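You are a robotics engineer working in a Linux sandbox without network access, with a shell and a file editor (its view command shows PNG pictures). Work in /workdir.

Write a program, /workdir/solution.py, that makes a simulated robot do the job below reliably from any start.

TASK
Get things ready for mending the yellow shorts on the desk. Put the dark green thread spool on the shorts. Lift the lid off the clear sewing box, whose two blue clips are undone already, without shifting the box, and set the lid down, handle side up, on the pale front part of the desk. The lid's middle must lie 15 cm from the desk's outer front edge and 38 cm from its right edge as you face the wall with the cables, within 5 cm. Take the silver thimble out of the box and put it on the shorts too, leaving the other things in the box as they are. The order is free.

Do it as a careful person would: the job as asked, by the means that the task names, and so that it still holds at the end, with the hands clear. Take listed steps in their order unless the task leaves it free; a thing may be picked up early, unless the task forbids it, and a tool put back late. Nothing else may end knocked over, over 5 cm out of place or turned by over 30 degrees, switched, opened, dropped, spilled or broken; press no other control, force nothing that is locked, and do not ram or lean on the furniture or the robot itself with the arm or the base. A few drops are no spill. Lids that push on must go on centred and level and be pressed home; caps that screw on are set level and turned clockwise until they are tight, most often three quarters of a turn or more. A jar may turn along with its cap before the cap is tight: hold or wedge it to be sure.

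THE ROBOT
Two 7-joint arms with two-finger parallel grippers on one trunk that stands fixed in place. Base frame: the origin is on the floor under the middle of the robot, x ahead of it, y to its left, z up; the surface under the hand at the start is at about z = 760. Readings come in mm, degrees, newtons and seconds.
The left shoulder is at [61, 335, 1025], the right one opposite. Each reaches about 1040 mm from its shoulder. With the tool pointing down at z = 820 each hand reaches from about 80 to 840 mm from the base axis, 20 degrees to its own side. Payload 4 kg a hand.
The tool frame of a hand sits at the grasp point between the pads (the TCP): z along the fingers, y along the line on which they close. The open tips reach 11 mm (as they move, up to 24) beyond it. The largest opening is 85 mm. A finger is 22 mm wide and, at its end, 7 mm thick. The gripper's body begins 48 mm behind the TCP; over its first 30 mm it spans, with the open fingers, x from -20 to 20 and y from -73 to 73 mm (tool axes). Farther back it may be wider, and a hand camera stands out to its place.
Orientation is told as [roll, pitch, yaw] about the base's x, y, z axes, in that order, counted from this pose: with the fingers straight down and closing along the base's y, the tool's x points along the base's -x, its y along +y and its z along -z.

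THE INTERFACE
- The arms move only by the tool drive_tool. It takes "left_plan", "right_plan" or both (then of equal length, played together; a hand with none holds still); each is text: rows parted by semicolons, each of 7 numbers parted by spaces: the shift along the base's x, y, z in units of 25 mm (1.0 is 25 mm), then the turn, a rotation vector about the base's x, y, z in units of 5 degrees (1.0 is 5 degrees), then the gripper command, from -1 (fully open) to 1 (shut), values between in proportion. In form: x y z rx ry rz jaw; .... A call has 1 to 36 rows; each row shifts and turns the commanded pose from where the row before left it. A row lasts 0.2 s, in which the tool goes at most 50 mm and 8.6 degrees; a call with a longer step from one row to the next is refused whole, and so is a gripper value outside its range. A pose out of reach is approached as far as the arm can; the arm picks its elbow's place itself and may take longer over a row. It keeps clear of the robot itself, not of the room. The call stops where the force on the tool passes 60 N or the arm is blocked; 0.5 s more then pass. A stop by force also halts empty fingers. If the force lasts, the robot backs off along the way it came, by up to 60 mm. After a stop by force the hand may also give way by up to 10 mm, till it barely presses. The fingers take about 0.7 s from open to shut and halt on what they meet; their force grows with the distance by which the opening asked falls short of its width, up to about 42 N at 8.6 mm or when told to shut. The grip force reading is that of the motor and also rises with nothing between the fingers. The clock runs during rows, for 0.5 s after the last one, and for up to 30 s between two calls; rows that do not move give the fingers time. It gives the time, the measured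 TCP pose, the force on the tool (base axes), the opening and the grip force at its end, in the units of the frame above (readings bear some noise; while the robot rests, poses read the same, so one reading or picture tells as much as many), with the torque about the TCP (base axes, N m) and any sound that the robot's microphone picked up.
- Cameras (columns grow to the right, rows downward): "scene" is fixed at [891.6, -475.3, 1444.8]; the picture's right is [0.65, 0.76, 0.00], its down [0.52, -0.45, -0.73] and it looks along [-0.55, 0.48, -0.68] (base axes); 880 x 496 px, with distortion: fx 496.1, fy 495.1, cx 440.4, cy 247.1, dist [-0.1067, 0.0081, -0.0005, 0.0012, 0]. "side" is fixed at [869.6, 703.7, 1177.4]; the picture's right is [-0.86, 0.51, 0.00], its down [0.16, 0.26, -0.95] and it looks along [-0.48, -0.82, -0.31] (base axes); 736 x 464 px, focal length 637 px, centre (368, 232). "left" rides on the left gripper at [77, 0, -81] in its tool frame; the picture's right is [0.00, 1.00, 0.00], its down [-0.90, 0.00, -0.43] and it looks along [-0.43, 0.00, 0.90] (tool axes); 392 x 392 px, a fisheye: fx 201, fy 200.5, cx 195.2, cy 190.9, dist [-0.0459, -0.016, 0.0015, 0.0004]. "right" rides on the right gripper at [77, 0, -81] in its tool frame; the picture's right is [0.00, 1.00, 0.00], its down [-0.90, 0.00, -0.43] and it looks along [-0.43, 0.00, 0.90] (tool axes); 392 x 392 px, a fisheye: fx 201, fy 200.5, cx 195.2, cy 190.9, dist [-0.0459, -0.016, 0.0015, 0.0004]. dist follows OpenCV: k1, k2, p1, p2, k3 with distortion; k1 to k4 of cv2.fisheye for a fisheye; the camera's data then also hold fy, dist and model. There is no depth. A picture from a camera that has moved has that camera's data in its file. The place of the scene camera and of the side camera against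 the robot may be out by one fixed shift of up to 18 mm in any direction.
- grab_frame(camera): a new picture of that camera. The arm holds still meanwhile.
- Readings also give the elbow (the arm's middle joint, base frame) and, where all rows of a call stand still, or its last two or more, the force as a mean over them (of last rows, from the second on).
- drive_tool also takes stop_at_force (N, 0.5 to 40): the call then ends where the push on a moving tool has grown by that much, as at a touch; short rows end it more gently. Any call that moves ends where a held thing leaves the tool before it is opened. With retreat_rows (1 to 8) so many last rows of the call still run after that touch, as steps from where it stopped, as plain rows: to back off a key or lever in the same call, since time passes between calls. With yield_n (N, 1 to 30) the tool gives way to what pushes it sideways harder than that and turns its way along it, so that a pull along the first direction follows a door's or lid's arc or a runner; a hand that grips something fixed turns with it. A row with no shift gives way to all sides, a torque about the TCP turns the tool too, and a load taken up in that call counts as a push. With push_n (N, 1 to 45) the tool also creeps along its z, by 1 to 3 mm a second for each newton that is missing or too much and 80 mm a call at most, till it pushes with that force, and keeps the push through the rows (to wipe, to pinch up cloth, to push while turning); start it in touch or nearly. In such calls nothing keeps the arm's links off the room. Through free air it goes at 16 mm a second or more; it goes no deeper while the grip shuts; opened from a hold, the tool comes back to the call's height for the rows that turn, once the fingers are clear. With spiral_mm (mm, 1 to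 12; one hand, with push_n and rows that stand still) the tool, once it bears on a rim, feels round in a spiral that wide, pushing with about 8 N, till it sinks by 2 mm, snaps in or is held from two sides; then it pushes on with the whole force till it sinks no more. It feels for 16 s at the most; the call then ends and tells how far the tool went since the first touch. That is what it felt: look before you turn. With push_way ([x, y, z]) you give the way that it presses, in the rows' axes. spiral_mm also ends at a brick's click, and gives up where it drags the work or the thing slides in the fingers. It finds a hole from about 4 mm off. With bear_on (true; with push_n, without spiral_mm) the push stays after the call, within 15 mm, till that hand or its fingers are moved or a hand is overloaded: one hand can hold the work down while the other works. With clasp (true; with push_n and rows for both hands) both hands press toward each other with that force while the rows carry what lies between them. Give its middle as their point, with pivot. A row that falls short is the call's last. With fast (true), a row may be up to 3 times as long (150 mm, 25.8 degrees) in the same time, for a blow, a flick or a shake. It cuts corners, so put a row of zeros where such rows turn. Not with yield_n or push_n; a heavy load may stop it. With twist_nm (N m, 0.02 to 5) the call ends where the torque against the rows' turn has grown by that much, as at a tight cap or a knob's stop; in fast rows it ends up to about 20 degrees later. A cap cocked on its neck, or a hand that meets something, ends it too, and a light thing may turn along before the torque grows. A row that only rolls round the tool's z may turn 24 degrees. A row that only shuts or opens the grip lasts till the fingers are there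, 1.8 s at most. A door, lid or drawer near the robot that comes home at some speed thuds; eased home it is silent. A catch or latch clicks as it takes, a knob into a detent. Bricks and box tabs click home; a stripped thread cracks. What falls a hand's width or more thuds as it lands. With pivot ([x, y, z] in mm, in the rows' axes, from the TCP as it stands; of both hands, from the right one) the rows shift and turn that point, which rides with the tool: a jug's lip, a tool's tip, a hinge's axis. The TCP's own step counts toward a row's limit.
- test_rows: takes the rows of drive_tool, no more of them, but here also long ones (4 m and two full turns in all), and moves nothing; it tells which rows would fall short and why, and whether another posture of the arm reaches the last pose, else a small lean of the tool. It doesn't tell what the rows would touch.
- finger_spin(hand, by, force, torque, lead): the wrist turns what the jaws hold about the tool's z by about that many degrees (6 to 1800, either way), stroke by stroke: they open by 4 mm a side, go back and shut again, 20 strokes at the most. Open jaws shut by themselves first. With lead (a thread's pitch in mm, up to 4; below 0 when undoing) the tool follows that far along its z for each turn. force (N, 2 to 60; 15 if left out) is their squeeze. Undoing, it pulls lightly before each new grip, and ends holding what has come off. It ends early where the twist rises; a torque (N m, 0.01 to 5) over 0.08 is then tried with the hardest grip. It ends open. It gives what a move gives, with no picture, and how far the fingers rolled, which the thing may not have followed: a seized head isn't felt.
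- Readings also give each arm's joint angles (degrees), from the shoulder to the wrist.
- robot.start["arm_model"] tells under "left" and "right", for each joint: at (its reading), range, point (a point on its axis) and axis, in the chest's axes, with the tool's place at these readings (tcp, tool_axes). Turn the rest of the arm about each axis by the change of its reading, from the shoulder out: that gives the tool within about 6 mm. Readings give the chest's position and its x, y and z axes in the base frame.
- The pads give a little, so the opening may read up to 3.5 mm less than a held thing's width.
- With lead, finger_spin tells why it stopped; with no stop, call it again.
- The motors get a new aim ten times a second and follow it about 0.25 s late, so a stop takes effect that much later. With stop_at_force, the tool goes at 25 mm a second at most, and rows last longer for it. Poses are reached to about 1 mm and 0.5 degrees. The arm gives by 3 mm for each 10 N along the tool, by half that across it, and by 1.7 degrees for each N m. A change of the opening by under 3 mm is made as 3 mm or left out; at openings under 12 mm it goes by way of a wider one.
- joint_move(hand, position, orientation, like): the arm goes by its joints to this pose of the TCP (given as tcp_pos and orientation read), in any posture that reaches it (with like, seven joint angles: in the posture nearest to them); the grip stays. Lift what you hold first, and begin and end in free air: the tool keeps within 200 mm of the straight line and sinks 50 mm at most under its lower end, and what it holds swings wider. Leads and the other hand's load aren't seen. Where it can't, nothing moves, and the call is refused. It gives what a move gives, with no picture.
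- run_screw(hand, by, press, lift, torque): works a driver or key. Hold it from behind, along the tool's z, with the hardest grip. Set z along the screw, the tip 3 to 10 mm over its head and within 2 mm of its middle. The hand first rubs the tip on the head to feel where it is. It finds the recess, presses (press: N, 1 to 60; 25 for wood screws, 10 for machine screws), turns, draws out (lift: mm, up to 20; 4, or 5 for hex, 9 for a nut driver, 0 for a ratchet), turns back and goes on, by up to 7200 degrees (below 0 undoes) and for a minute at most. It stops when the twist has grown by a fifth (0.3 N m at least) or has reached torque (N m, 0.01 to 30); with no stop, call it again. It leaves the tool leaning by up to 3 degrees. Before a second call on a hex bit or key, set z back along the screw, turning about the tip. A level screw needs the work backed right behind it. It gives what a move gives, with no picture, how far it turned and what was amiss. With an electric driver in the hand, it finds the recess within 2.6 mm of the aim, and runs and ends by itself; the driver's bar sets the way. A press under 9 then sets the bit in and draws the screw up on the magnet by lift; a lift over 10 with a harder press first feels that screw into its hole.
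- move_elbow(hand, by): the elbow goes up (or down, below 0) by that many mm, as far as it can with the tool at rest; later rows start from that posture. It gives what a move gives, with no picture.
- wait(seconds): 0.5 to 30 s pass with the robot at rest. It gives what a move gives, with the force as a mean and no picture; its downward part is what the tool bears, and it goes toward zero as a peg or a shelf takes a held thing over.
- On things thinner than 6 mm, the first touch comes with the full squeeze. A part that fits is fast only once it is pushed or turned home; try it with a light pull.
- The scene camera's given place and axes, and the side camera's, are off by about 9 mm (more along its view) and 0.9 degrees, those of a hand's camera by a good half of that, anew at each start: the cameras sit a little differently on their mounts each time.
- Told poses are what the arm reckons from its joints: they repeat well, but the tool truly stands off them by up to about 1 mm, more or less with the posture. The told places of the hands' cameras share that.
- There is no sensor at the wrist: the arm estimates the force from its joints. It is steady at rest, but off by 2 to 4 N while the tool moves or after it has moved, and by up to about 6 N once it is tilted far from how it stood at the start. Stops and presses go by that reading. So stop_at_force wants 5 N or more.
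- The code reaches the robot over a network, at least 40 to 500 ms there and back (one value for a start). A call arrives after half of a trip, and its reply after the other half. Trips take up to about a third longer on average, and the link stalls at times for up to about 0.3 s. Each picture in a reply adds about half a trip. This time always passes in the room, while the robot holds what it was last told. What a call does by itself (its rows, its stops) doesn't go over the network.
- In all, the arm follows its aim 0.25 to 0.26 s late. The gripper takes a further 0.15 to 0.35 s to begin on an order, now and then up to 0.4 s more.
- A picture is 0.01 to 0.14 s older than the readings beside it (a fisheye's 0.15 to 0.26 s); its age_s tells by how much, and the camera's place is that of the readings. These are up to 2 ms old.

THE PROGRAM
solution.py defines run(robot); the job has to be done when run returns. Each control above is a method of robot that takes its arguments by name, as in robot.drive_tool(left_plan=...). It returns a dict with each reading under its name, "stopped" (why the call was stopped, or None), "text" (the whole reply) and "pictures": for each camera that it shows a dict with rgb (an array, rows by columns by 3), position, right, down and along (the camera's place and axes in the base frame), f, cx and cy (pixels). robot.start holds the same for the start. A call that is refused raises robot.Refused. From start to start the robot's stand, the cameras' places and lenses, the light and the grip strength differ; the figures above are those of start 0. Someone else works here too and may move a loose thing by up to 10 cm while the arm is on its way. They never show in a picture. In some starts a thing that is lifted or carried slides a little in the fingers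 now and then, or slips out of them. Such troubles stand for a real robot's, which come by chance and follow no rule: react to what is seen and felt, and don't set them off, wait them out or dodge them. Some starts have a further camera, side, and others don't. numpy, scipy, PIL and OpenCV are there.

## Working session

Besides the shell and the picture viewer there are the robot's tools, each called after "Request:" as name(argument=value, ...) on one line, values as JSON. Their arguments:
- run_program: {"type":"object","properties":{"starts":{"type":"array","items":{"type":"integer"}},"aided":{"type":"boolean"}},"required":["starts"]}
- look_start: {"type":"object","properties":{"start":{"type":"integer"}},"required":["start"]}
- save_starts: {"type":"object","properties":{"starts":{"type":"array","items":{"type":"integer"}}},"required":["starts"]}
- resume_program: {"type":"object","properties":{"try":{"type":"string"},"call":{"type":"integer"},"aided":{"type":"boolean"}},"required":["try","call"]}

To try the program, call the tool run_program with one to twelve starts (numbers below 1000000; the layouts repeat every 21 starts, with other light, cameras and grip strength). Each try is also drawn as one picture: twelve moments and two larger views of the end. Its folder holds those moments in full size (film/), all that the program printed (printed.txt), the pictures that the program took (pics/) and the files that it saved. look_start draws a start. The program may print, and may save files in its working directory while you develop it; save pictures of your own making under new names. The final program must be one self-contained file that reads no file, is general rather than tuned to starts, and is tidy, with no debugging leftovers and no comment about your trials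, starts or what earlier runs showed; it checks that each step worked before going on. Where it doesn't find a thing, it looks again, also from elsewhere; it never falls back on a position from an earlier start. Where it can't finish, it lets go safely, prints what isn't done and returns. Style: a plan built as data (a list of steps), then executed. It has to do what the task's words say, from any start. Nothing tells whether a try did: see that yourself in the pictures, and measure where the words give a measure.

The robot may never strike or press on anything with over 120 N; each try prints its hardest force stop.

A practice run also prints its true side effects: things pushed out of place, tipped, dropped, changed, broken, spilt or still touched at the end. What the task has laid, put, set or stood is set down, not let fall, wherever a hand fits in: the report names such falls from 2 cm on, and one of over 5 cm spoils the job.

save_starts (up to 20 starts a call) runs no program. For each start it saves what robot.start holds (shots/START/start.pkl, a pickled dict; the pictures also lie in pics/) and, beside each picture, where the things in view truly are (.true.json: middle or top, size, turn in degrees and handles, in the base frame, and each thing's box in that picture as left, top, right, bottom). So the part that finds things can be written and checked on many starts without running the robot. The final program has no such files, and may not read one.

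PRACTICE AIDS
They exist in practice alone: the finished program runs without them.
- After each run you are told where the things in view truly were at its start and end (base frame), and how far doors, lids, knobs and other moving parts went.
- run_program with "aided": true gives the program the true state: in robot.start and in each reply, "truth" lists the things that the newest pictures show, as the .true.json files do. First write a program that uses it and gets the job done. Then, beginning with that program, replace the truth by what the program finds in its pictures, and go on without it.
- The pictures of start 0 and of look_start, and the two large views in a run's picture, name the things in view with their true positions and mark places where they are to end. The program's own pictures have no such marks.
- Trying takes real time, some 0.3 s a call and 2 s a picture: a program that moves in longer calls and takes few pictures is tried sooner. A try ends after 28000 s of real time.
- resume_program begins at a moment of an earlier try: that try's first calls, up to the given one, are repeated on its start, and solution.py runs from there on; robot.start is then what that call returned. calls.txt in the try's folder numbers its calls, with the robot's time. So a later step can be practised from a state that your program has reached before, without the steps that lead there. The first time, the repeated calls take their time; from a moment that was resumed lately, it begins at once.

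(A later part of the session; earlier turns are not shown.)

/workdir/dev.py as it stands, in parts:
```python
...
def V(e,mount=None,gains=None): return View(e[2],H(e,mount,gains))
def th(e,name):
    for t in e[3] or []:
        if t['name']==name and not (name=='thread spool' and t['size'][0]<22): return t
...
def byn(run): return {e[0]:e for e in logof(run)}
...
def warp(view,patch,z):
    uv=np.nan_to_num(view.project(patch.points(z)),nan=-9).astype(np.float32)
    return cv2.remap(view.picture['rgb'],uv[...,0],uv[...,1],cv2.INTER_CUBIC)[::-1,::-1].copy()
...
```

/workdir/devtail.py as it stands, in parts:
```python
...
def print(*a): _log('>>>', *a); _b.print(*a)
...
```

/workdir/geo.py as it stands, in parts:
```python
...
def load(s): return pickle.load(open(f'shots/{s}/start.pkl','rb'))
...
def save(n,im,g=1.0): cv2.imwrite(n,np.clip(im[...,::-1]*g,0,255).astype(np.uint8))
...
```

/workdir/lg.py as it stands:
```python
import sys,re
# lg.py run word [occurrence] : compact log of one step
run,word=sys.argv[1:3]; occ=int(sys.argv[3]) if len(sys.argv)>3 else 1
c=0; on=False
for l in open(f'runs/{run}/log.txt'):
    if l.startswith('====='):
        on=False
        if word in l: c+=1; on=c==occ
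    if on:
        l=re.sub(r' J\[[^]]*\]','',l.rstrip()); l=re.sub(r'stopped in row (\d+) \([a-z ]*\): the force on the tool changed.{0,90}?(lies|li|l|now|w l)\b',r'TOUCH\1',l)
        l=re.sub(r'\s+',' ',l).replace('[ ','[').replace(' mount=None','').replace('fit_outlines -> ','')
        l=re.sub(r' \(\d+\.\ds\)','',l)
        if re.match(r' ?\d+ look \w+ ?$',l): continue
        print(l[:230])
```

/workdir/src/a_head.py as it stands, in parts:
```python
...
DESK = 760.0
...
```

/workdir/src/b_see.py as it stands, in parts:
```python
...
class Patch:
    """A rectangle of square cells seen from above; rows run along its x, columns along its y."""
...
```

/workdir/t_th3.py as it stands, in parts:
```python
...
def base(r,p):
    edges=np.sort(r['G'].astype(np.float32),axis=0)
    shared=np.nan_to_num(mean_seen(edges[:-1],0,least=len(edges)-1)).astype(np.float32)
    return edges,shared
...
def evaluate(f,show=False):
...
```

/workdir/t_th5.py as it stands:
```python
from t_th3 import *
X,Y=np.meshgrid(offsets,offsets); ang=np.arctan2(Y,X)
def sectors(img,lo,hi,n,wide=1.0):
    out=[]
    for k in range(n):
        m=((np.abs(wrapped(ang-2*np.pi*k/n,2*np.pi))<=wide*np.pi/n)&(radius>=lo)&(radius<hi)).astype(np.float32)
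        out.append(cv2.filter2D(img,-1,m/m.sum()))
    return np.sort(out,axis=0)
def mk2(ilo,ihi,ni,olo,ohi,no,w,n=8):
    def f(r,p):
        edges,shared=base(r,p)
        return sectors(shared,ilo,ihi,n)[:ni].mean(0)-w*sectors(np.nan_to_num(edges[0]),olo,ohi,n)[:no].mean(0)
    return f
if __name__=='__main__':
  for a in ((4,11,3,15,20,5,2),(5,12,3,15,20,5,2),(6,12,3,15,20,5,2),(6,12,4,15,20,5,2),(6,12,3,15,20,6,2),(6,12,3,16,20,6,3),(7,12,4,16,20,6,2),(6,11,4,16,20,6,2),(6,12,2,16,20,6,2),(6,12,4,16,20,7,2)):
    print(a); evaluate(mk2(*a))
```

```bash
cd /workdir; cat > t_th6.py <<'EOF'
from t_th5 import *
evaluate(mk2(6,12,4,16,20,7,2),True)
evaluate(mk2(5,11,4,16,20,7,2),True)
EOF
time python3 t_th6.py
```

```text
pos 95 [43. 43. 45. 45. 46. 46. 48. 48. 48. 49. 49. 49. 50. 50.] med 0.58 
  neg [50. 48. 45. 44. 43. 42.] not spool [45. 44. 43. 42. 41. 41. 41. 40. 40. 40.]
   P (np.float32(0.4272486), '013_start31', 183, 94)
   P (np.float32(0.4339767), '013_start31', 139, 94)
   P (np.float32(0.4473857), '013_start29', 243, 5)
   P (np.float32(0.44994402), '013_start29', 263, 5)
   P (np.float32(0.45711023), '013_start29', 183, 5)
   P (np.float32(0.461737), '013_start30', 450, 94)
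   P (np.float32(0.47505617), '013_start30', 208, 94)
   P (np.float32(0.48126516), '013_start30', 476, 94)
   P (np.float32(0.482398), '013_start29', 303, 5)
   P (np.float32(0.49024725), '013_start29', 223, 5)
   P (np.float32(0.4903946), '013_start30', 346, 94)
   P (np.float32(0.4936878), '013_start30', 496, 94)
   N (0.4507731795310974, '013_start31', 215, 'box[174. -51.]')
   N (0.4424779415130615, '013_start26', 246, 'box[176. -31.]')
   N (0.4266047477722168, '013_start26', 202, 'box[176. -30.]')
   N (0.4171469211578369, '013_start26', 238, 'box[176. -31.]')
   N (0.4143678545951843, '013_start26', 186, 'box[176. -30.]')
   N (0.4142622947692871, '013_start31', 195, 'box[ 196. -299.]')
   N (0.40677377581596375, '013_start26', 222, 'box[176. -30.]')
   N (0.4010167121887207, '013_start26', 262, 'box[176. -30.]')
   N (0.3984025716781616, '013_start26', 121, 'box[-55.  48.]')
   N (0.3974418044090271, '012_start4004', 98, 'box[-55.  47.]')
   N (0.3928927481174469, '013_start31', 283, 'box[174. -33.]')
   N (0.3920263946056366, '013_start31', 151, 'box[ 161. -152.]')
pos 95 [46. 47. 47. 48. 49. 49. 49. 50. 50. 51. 52. 52. 52. 53.] med 0.66 
  neg [57. 56. 55. 55. 54. 54.] not spool [57. 55. 55. 54. 53. 53. 52. 52. 51. 51.]
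   P (np.float32(0.45776778), '013_start30', 450, 94)
   P (np.float32(0.47084975), '013_start30', 208, 94)
   P (np.float32(0.47150862), '013_start30', 346, 94)
   P (np.float32(0.47837934), '013_start30', 476, 94)
   P (np.float32(0.48773602), '013_start31', 183, 94)
   P (np.float32(0.49049792), '013_start30', 542, 94)
   P (np.float32(0.4934541), '013_start31', 139, 94)
   P (np.float32(0.49634665), '013_start30', 588, 94)
   P (np.float32(0.50120413), '013_start30', 496, 94)
   P (np.float32(0.5121871), '013_start29', 183, 5)
   P (np.float32(0.51987064), '013_start30', 162, 94)
   P (np.float32(0.5217254), '013_start30', 404, 94)
   N (0.5667327046394348, '013_start26', 246, 'box[176. -30.]')
   N (0.5536131858825684, '013_start31', 215, 'box[175. -51.]')
   N (0.5520226359367371, '013_start26', 202, 'box[176. -30.]')
   N (0.5380046367645264, '013_start26', 238, 'box[176. -30.]')
   N (0.5281245112419128, '013_start26', 262, 'box[176. -29.]')
   N (0.5274244546890259, '013_start26', 222, 'box[176. -30.]')
   N (0.5238845348358154, '013_start26', 186, 'box[176. -30.]')
   N (0.5211737751960754, '013_start31', 283, 'box[174. -33.]')
   N (0.5144960284233093, '013_start31', 223, 'box[174. -33.]')
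   N (0.5141662955284119, '013_start31', 275, 'box[174. -34.]')
   N (0.5108765363693237, '013_start26', 178, 'box[175. -28.]')
   N (0.5099443197250366, '013_start31', 231, 'box[175. -32.]')
real	0m27.152s
user	0m26.405s
sys	0m0.916s
```

```bash
cd /workdir; cat > t_th7.py <<'EOF'
from t_th5 import *
def silver(r):
    c=r['cols'].astype(np.float32)
    s=((c[...,1]>-0.35)&(np.abs(c[...,0])<0.16)).mean(0).astype(np.float32)
    return cv2.filter2D(s,-1,disc)
v=[]
for r in R:
    p=Patch(r['a'],(120,120),1.0); d=np.linalg.norm(p.xy-r['T'][:2],axis=-1)
    if d.min()<2 and np.abs(r['T'][:2]-r['a'][:2]).max()<100: v.append(silver(r)[d<3].mean())
print(np.sort(np.round(np.array(v)*100))[:30])
def gated(f,t=0.15):
    def g(r,p):
        s=np.where(silver(r)>t,f(r,p),-1)
        if 'spool' in r['tr']: s[np.linalg.norm(p.xy-r['tr']['spool'][:2],axis=-1)<42]=-1
        return s
    return g
if __name__=='__main__':
  evaluate(gated(s0),True)
  for a in ((6,12,4,16,20,7,2),(5,11,4,16,20,7,2),(6,11,4,16,20,6,2),(6,11,3,15,20,7,2)):
    print(a); evaluate(gated(mk2(*a)),a[0]==6 and a[5]==7 and a[1]==12)
EOF
time python3 t_th7.py
```

```text
[43. 44. 46. 46. 48. 49. 49. 49. 50. 50. 50. 50. 51. 52. 52. 52. 54. 54. 54. 55. 55. 55. 55. 56. 57. 57. 57. 59. 60. 61.]
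pos 95 [39. 52. 52. 53. 54. 54. 54. 56. 57. 58. 58. 58. 58. 58.] med 0.67 
  neg [53. 51. 50. 50. 49. 48.] not spool [53. 51. 50. 50. 49. 48. 48. 48. 48. 47.]
   P (np.float32(0.39291263), '013_start30', 476, 94)
   P (np.float32(0.5192782), '013_start30', 346, 94)
   P (np.float32(0.52001625), '013_start30', 208, 94)
   P (np.float32(0.52569294), '013_start31', 163, 94)
   P (np.float32(0.537346), '013_start31', 139, 94)
   P (np.float32(0.5388276), '013_start30', 450, 94)
   P (np.float32(0.5407583), '013_start31', 183, 94)
   P (np.float32(0.5572499), '013_start30', 588, 94)
   P (np.float32(0.57324964), '013_start30', 254, 94)
   P (np.float32(0.5750985), '013_start30', 496, 94)
   P (np.float32(0.57521605), '013_start31', 207, 94)
   P (np.float32(0.57641125), '013_start30', 404, 94)
   N (0.5331069827079773, '013_start31', 177, 'box[ 159. -150.]')
   N (0.5084644556045532, '013_start31', 151, 'box[ 160. -154.]')
   N (0.5010751485824585, '013_start31', 195, 'box[ 160. -153.]')
   N (0.5001770853996277, '013_start31', 163, 'box[ 163. -125.]')
   N (0.4863315522670746, '013_start31', 133, 'box[ 160. -149.]')
   N (0.4823090434074402, '013_start30', 614, 'box[ 12. -64.]')
   N (0.4818524718284607, '013_start30', 568, 'box[ 13. -65.]')
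   N (0.47917890548706055, '013_start30', 660, 'box[ 13. -65.]')
   N (0.47640132904052734, '013_start30', 372, 'box[ 12. -65.]')
   N (0.47402238845825195, '013_start30', 280, 'box[ 12. -65.]')
   N (0.4721721112728119, '013_start30', 234, 'box[ 13. -63.]')
   N (0.4721122086048126, '013_start30', 522, 'box[ 13. -62.]')
(6, 12, 4, 16, 20, 7, 2)
pos 95 [43. 43. 45. 45. 46. 46. 48. 48. 48. 49. 49. 49. 50. 50.] med 0.58 
  neg [41. 40. 40. 39. 38. 38.] not spool [41. 40. 40. 39. 38. 38. 38. 38. 36. 36.]
   P (np.float32(0.4272486), '013_start31', 183, 94)
   P (np.float32(0.4339767), '013_start31', 139, 94)
   P (np.float32(0.4473857), '013_start29', 243, 5)
   P (np.float32(0.44994402), '013_start29', 263, 5)
   P (np.float32(0.45711023), '013_start29', 183, 5)
   P (np.float32(0.461737), '013_start30', 450, 94)
   P (np.float32(0.47505617), '013_start30', 208, 94)
   P (np.float32(0.48126516), '013_start30', 476, 94)
   P (np.float32(0.482398), '013_start29', 303, 5)
   P (np.float32(0.49024725), '013_start29', 223, 5)
   P (np.float32(0.4903946), '013_start30', 346, 94)
   P (np.float32(0.4936878), '013_start30', 496, 94)
   N (0.4142622947692871, '013_start31', 195, 'box[ 196. -299.]')
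   N (0.395351767539978, '013_start26', 121, 'box[-54.  46.]')
   N (0.3950119912624359, '012_start4004', 98, 'box[-55.  46.]')
   N (0.3920263946056366, '013_start31', 151, 'box[ 161. -152.]')
   N (0.3796814978122711, '012_start50005', 85, 'box[-55.  47.]')
   N (0.37813398241996765, '013_start26', 146, 'box[-56.  47.]')
   N (0.37697601318359375, '013_start31', 215, 'box[ 14. -40.]')
   N (0.3765619695186615, '011_start23', 90, 'box[-56.  47.]')
   N (0.36283078789711, '013_start28', 118, 'box[-54.  45.]')
   N (0.3625386357307434, '013_start31', 163, 'box[ 163. -127.]')
   N (0.3555668890476227, '011_start22', 86, 'box[-56.  47.]')
   N (0.3528122901916504, '013_start30', 268, 'box[ 196. -298.]')
(5, 11, 4, 16, 20, 7, 2)
pos 95 [46. 47. 47. 48. 49. 49. 49. 50. 50. 51. 52. 52. 52. 53.] med 0.66 
  neg [50. 50. 48. 46. 46. 46.] not spool [50. 50. 48. 46. 46. 46. 45. 45. 44. 44.]
(6, 11, 4, 16, 20, 6, 2)
pos 95 [49. 49. 50. 50. 52. 52. 54. 54. 56. 56. 57. 57. 57. 57.] med 0.69 
  neg [60. 59. 59. 58. 57. 56.] not spool [60. 59. 59. 58. 57. 56. 56. 55. 54. 53.]
(6, 11, 3, 15, 20, 7, 2)
pos 95 [42. 42. 42. 43. 45. 46. 46. 47. 47. 47. 49. 50. 50. 50.] med 0.60 
  neg [44. 41. 41. 41. 41. 41.] not spool [44. 41. 41. 41. 41. 41. 39. 39. 39. 38.]
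real	1m6.255s
user	1m5.012s
sys	0m1.423s
```

```bash
cd /workdir; cat > t_th8.py <<'EOF'
from t_th5 import *
from scipy.ndimage import maximum_filter
def feats(r,p):
    edges,shared=base(r,p); e0=np.nan_to_num(edges[0])
    c=r['cols'].astype(np.float32)
    s=((c[...,1]>-0.35)&(np.abs(c[...,0])<0.16)).mean(0).astype(np.float32)
    I=sectors(shared,6,12,8); I2=sectors(shared,0,11,8); O=sectors(e0,15,20,8); O2=sectors(shared,15,20,8)
    return dict(disc=cv2.filter2D(shared,-1,disc),ring=cv2.filter2D(e0,-1,ring),silver=cv2.filter2D(s,-1,disc),
        I=I,I2=I2,O=O,O2=O2)
D=[]
for r in R:
    p=Patch(r['a'],(120,120),1.0); F=feats(r,p); d=np.linalg.norm(p.xy-r['T'][:2],axis=-1)
    inner=(np.abs(p.xy-r['a'][:2])<100).all(-1)
    ok=inner&(F['silver']>0.3)
    if 'spool' in r['tr']: ok&=np.linalg.norm(p.xy-r['tr']['spool'][:2],axis=-1)>42
    pre=F['I'][:4].mean(0)-F['O'][:6].mean(0)
    neg=ok&(d>25)&((pre>0.25)|(F['disc']-2*F['ring']>0.3))
    pos=ok&(d<8) if (inner&(d<3)).any() else np.zeros_like(ok)
    D.append(({k:v[...,pos] for k,v in F.items()},{k:v[...,neg] for k,v in F.items()},r['run'],r['ns'][0]))
pickle.dump(D,open('thf.pkl','wb'))
EOF
python3 t_th8.py; cat > t_th9.py <<'EOF'
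import pickle,numpy as np,itertools
D=pickle.load(open('thf.pkl','rb'))
def ev(f):
    P=np.sort([f(p).max() for p,n,*_ in D if p['disc'].size]); N=np.sort([f(n).max() for p,n,*_ in D if n['disc'].size])[::-1]
    return P,N
res=[]
for I,ni,O,no,wd,w in itertools.product(('I','I2'),(2,3,4,6),('O','O2'),(5,6,7,8),(0,0.5),(1,1.5,2,3)):
    f=lambda F:(1-wd)*F[I][:ni].mean(0)+wd*F['disc']-w*F[O][:no].mean(0)
    P,N=ev(f); res.append((P[:5].mean()-N[:5].mean(),(I,ni,O,no,wd,w),P[[0,2,5,10,47]].round(2),N[[0,2,5,10]].round(2)))
res.sort(key=lambda x:-x[0])
for x in res[:14]: print(round(x[0],3),*x[1:])
EOF
python3 t_th9.py
```

```text
0.131 ('I', 4, 'O', 8, 0, 2) [0.32 0.38 0.4  0.43 0.53] [0.24 0.24 0.22 0.2 ]
0.123 ('I', 6, 'O', 8, 0, 2) [0.35 0.42 0.46 0.48 0.58] [0.3  0.3  0.28 0.27]
0.122 ('I', 3, 'O', 8, 0, 2) [0.3  0.34 0.36 0.41 0.5 ] [0.23 0.21 0.18 0.16]
0.1 ('I', 3, 'O', 8, 0.5, 2) [0.34 0.45 0.47 0.5  0.6 ] [0.35 0.33 0.31 0.27]
0.095 ('I', 4, 'O', 8, 0.5, 2) [0.35 0.47 0.49 0.52 0.62] [0.37 0.36 0.33 0.3 ]
0.094 ('I', 2, 'O', 8, 0.5, 2) [0.33 0.43 0.44 0.48 0.59] [0.33 0.32 0.3  0.25]
0.092 ('I', 2, 'O', 8, 0, 2) [0.28 0.3  0.32 0.37 0.47] [0.22 0.2  0.16 0.13]
0.091 ('I', 6, 'O', 8, 0, 1.5) [0.47 0.48 0.51 0.54 0.62] [0.4  0.39 0.38 0.37]
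0.091 ('I', 4, 'O', 8, 0, 1.5) [0.4  0.45 0.45 0.47 0.58] [0.36 0.33 0.33 0.31]
0.081 ('I', 6, 'O', 8, 0.5, 2) [0.37 0.5  0.52 0.54 0.66] [0.41 0.4  0.36 0.34]
0.074 ('I', 3, 'O', 8, 0, 1.5) [0.35 0.4  0.43 0.44 0.56] [0.33 0.32 0.3  0.28]
0.068 ('I', 3, 'O', 7, 0, 2) [0.37 0.4  0.42 0.45 0.55] [0.34 0.32 0.29 0.28]
0.063 ('I', 4, 'O', 7, 0, 2) [0.42 0.42 0.45 0.49 0.57] [0.38 0.36 0.33 0.32]
0.053 ('I', 4, 'O', 8, 0.5, 1.5) [0.48 0.49 0.51 0.56 0.67] [0.45 0.43 0.43 0.39]
```

```bash
cd /workdir; cp -r src src_v1; cat ed.py; python3 - <<'EOF'
from dev import *
P=byn('013_start26'); e=P[sorted(P)[8]]
for t in e[3]:
    if 'box' in t['name'] or 'clip' in t['name']: print({k:v for k,v in t.items() if k!='box'})
for r in ('013_start26','013_start29','013_start30','013_start31'):
    P=byn(r); T=B=None
    for n in sorted(P):
        T=th(P[n],'thimble') or T; B=th(P[n],'sewing box') or B
    print(r,np.array(T['centre'])-B['centre'],T['yaw'],T['tilt'],T['size'],B['size'])
EOF
```

```text
def sub(f,a,b):
    f='/workdir/src/'+{'a':'a_head','b':'b_see','c':'c_hand','d':'d_job'}[f]+'.py'
    s=open(f).read(); assert s.count(a)==1,(f,a,s.count(a)); open(f,'w').write(s.replace(a,b))
{'name': 'sewing box lid', 'centre': [370.0, 200.0, 847.0], 'size': [174.0, 243.0, 20.0], 'yaw': 0.0, 'tilt': 0, 'foot_top_z': [837.0, 857.0]}
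{'name': 'sewing box handle', 'centre': [370.0, 228.0, 853.0], 'handles': [[370.0, 238.0, 853.0]], 'moves': 'turns', 'axis': [1.0, 0.0, 0.0], 'pivot': [370.0, 200.0, 853.0], 'now': -0.0, 'shut_open': [0.0, 180.0]}
{'name': 'sewing box front latch', 'centre': [370.0, 343.0, 823.0], 'handles': [[370.0, 350.0, 816.0]], 'moves': 'turns', 'axis': [-1.0, 0.0, 0.0], 'pivot': [370.0, 325.0, 825.0], 'now': 100.0, 'shut_open': [0.0, 100.0]}
{'name': 'sewing box', 'centre': [370.0, 200.0, 802.0], 'size': [170.0, 240.0, 85.0], 'yaw': 0.0, 'tilt': 0, 'foot_top_z': [760.0, 845.0]}
013_start26 [  89. -105.  -31.] -99.0 0 [19.0, 18.0, 22.0] [170.0, 240.0, 85.0]
013_start29 [ 116. -137.  -30.] -1.0 5 [19.0, 18.0, 22.0] [170.0, 240.0, 85.0]
013_start30 [ 94.  54. -34.] 160.0 94 [19.0, 18.0, 22.0] [170.0, 240.0, 85.0]
013_start31 [ 95.  33. -34.] 136.0 94 [19.0, 18.0, 22.0] [170.0, 240.0, 85.0]
```

```bash
cd /workdir; for r in runs/011* runs/012*; do python3 lg.py $(basename $r) thimble 1 | grep -E "choose" | tr '\n' ' ' ; echo; done; python3 lg.py 012_start1001 thimble 1
```

```text
 choose -> Choice(left [553.9 138. 794.9] [157.9 35. 6. ] 42.0)  choose -> Choice(left [760.3 144.7 797.3] [164.6 35.1 6.5] 42.0) 
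 choose -> Choice(left [554. 91.4 794.2] [153.4 40. 6. ] 42.0)  choose -> Choice(left [762.6 88.8 795.3] [160.5 39.7 6.1] 42.0) 
 choose -> Choice(left [510.5 187. 795.1] [155.4 25. 6. ] 31.0)  choose -> Choice(left [716.9 214.3 797.6] [159.2 24.9 5.9] 31.0) 
 choose -> Choice(left [507. 89.3 794.9] [157. 35. 6.] 42.0)  choose -> Choice(left [714.6 96.6 796.9] [159.7 34.9 6.3] 42.0) 
 choose -> Choice(left [556. 88.8 794.9] [159.4 35. 6. ] 42.0)  choose -> Choice(left [764.1 102.8 796.7] [161.5 35.1 5.9] 42.0) 
 choose -> Choice(left [507.6 188.5 794.8] [155.4 30. 6. ] 31.0)  choose -> Choice(left [715.1 213.3 796.4] [159. 30.1 6.3] 31.0) 
 choose -> Choice(left [456.8 87.4 794.8] [160. 30. 6.] 31.0)  choose -> Choice(left [663.6 104.1 796.6] [158.8 30. 6. ] 31.0) 
 choose -> Choice(left [558. 88.8 794.8] [159.5 30. 6. ] 31.0)  choose -> Choice(left [766.5 111.6 796.1] [162.2 30. 5.8] 31.0) 
 choose -> Choice(left [506.6 89.5 794.9] [157. 35. 6.] 42.0)  choose -> Choice(left [714.6 92.4 796.9] [159.4 35.1 5.8] 42.0) 
 choose -> Choice(left [508.8 187.3 794.8] [155.3 30. 6. ] 31.0)  choose -> Choice(left [715.4 198.7 796.8] [157.9 30.4 6.2] 31.0) 
 choose -> Choice(left [555.1 89.2 794.9] [159.4 35. 6. ] 42.0)  choose -> Choice(left [761.1 103.7 796.8] [161.6 35.1 6. ] 42.0) 
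 choose -> Choice(right [404.9 138.5 794.2] [160.4 40. 6. ] 42.0)  choose -> Choice(right [609.3 153.4 796.5] [180.7 40.3 6.2] 42.0) 
===== the thimble is on the shorts
 82 drive l t186 [718.9 82.7 1009.5] [159 20 0] w85.2 g0 F[0.1 1.1 -2.4]
 find_shorts -> Shorts([772.2 50.4 763. ])
 84 drive l t191 [519.7 152.6 917.1] [73 0 0] w85.2 g0 F[-0.6 1.2 -0.8]
 86 drive l t195 [516.7 151.6 917.5] [158 0 0] w85.2 g0 F[0.1 -0.1 -1.4]
 88 drive l t199 [517.3 147.6 915.8] [-117 0 0] w85.2 g0 F[0.4 -0.3 -0.1]
 Fit([[519.5, 149.5, 843.0, -0.2, 0.0, 0.0]] matched=[[83, 65, 78]])
 find_thimble -> (0.8411560618881223, ([568.1, 81.6]))
 choose -> Choice(left [556. 88.8 794.9] [159.4 35. 6. ] 42.0)
 free_spot -> ([776.1, 96.2, 765.5])
 90 drive l t204 [556.5 88.6 905.3] [160 35 6] w42.0 g0 F[0.7 2.5 -2.6]
 91 drive l t207 [555.7 89. 834.3] [159 35 6] w42.0 g0 F[0.9 1.3 -3.9]
 93 drive! l t210 [556.4 88.4 794.6] [160 35 6] w42.0 g0 F[0.7 0.2 -4.4]
 94 drive l t212 [556.4 88.6 795.2] [160 35 6] w16.8 g32 F[0.9 0.4 -3.6] thimble [569, 81, 775] y1 t2
 choose -> Choice(left [764.1 102.8 796.7] [161.5 35.1 5.9] 42.0)
 95 drive l t215 [556.1 89. 896.6] [160 35 6] w16.8 g32 F[0. 1. -5.4] thimble [568, 81, 877] y1 t2
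 96 drive l t219 [764.1 102.7 896.5] [161 35 6] w16.8 g32 F[-1.2 1.6 -4.5] thimble [776, 96, 877] y3 t2
 97 drive l t221 [764. 102.2 821.5] [161 35 6] w16.8 g32 F[0.9 2.5 -3.7] thimble [776, 95, 802] y3 t2
 98 drive! l t224 [763.9 102.9 797.4] [161 35 6] w16.8 g32 F[-0.2 1.2 -4.6] shorts [768, 54, 765]; thimble [776, 96, 777] y3 t2
 99 drive l t226 [763.9 102.9 797.5] [162 35 6] w29.6 g0 F[1. 0.2 -3.7] shorts [767, 54, 765]; thimble [771, 96, 777] y23 t15
100 drive l t228 [763.9 102.6 832.4] [162 35 6] w29.6 g0 F[0.8 0.6 -4.3]
101 drive l t230 [764.4 102.3 904.8] [162 35 6] w29.6 g0 F[-0.6 1.9 -4.7]
102 drive l t232 [715.2 72.9 1010.5] [158 20 0] w85.2 g0 F[1. 0.8 -2.6]
 find_shorts -> Shorts([773. 49.7 763. ])
104 drive l t237 [726.8 116.2 906.3] [77 0 -15] w85.2 g0 F[0.6 -0.6 -2. ]
106 drive l t242 [724.1 116. 907.2] [162 15 -1] w85.2 g0 F[1.1 0.6 -2. ]
108 drive l t246 [725.8 115.1 907.2] [-113 0 15] w85.2 g0 F[0.5 0.2 -1.7]
 find_thimble -> (0.8442628139013313, ([770.9, 95.3]))
```

```bash
cd /workdir; for r in runs/011* runs/012*; do echo -n "$(basename $r) "; grep -oE "thimble \[[^]]*\] y-?[0-9]+ t[0-9]+" $r/log.txt | tail -3 | tr '\n' ' '; echo; done
```

```text
011_start22 thimble [773, 137, 801] y6 t3 thimble [773, 137, 777] y7 t3 thimble [767, 137, 776] y11 t13 
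011_start23 thimble [778, 80, 802] y10 t5 thimble [779, 80, 777] y10 t5 thimble [773, 80, 777] y24 t15 
011_start24 thimble [725, 209, 775] y11 t5 thimble [723, 209, 777] y26 t15 thimble [723, 208, 778] y26 t15 
011_start25 thimble [727, 89, 801] y10 t6 thimble [727, 89, 778] y9 t6 thimble [721, 89, 777] y22 t15 
012_start1001 thimble [776, 95, 802] y3 t2 thimble [776, 96, 777] y3 t2 thimble [771, 96, 777] y23 t15 
012_start20002 thimble [726, 206, 778] y6 t4 thimble [722, 207, 778] y29 t15 thimble [721, 206, 778] y28 t15 
012_start300003 thimble [675, 97, 776] y-1 t1 thimble [671, 97, 777] y6 t14 thimble [670, 97, 777] y6 t15 
012_start4004 thimble [778, 106, 777] y4 t2 thimble [771, 110, 778] y37 t15 thimble [768, 107, 777] y38 t15 
012_start50005 thimble [726, 85, 801] y5 t4 thimble [728, 85, 776] y5 t4 thimble [722, 86, 777] y27 t15 
012_start600006 thimble [726, 190, 798] y9 t5 thimble [726, 190, 774] y10 t4 thimble [722, 190, 777] y20 t14 
012_start7007 thimble [776, 96, 802] y3 t3 thimble [775, 96, 776] y3 t3 thimble [768, 96, 777] y16 t14 
012_start80008 thimble [624, 151, 801] y21 t2 thimble [625, 151, 777] y21 t2 thimble [617, 149, 777] y41 t13 
```

```bash
cd /workdir; python3 - <<'EOF'
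from dev import *
P=byn('012_start1001'); print(sorted(P))
p=Patch((770,50),(150,220),0.5)
a=np.clip(warp(V(P[83]),p,DESK+3)*1.7,0,255).astype(np.uint8)
b=np.clip(warp(V(P[103]),p,DESK+3)*1.7,0,255).astype(np.uint8)
save('v/m.png',np.vstack([a[:, :],b])[::1])
print(th(P[103],'pair of shorts'))
EOF
```

```text
[4, 6, 8, 10, 12, 15, 17, 19, 21, 23, 25, 27, 29, 31, 33, 45, 47, 49, 51, 53, 55, 59, 66, 75, 77, 79, 81, 83, 85, 87, 89, 92, 103, 105, 107, 109, 111, 113, 115, 117, 119, 121, 123, 125, 127, 129]
{'name': 'pair of shorts', 'centre': [767.0, 54.0, 765.0], 'corners': [[814.0, 305.0, 763.0], [750.0, 255.0, 766.0], [705.0, -171.0, 762.0], [832.0, -164.0, 761.0]], 'top_z': 782.0, 'own_corners': [[689.0, 187.0, 761.0], [675.0, 191.0, 761.0], [705.0, -171.0, 762.0], [655.0, -48.0, 762.0]], 'lies_open': 0.56}
```

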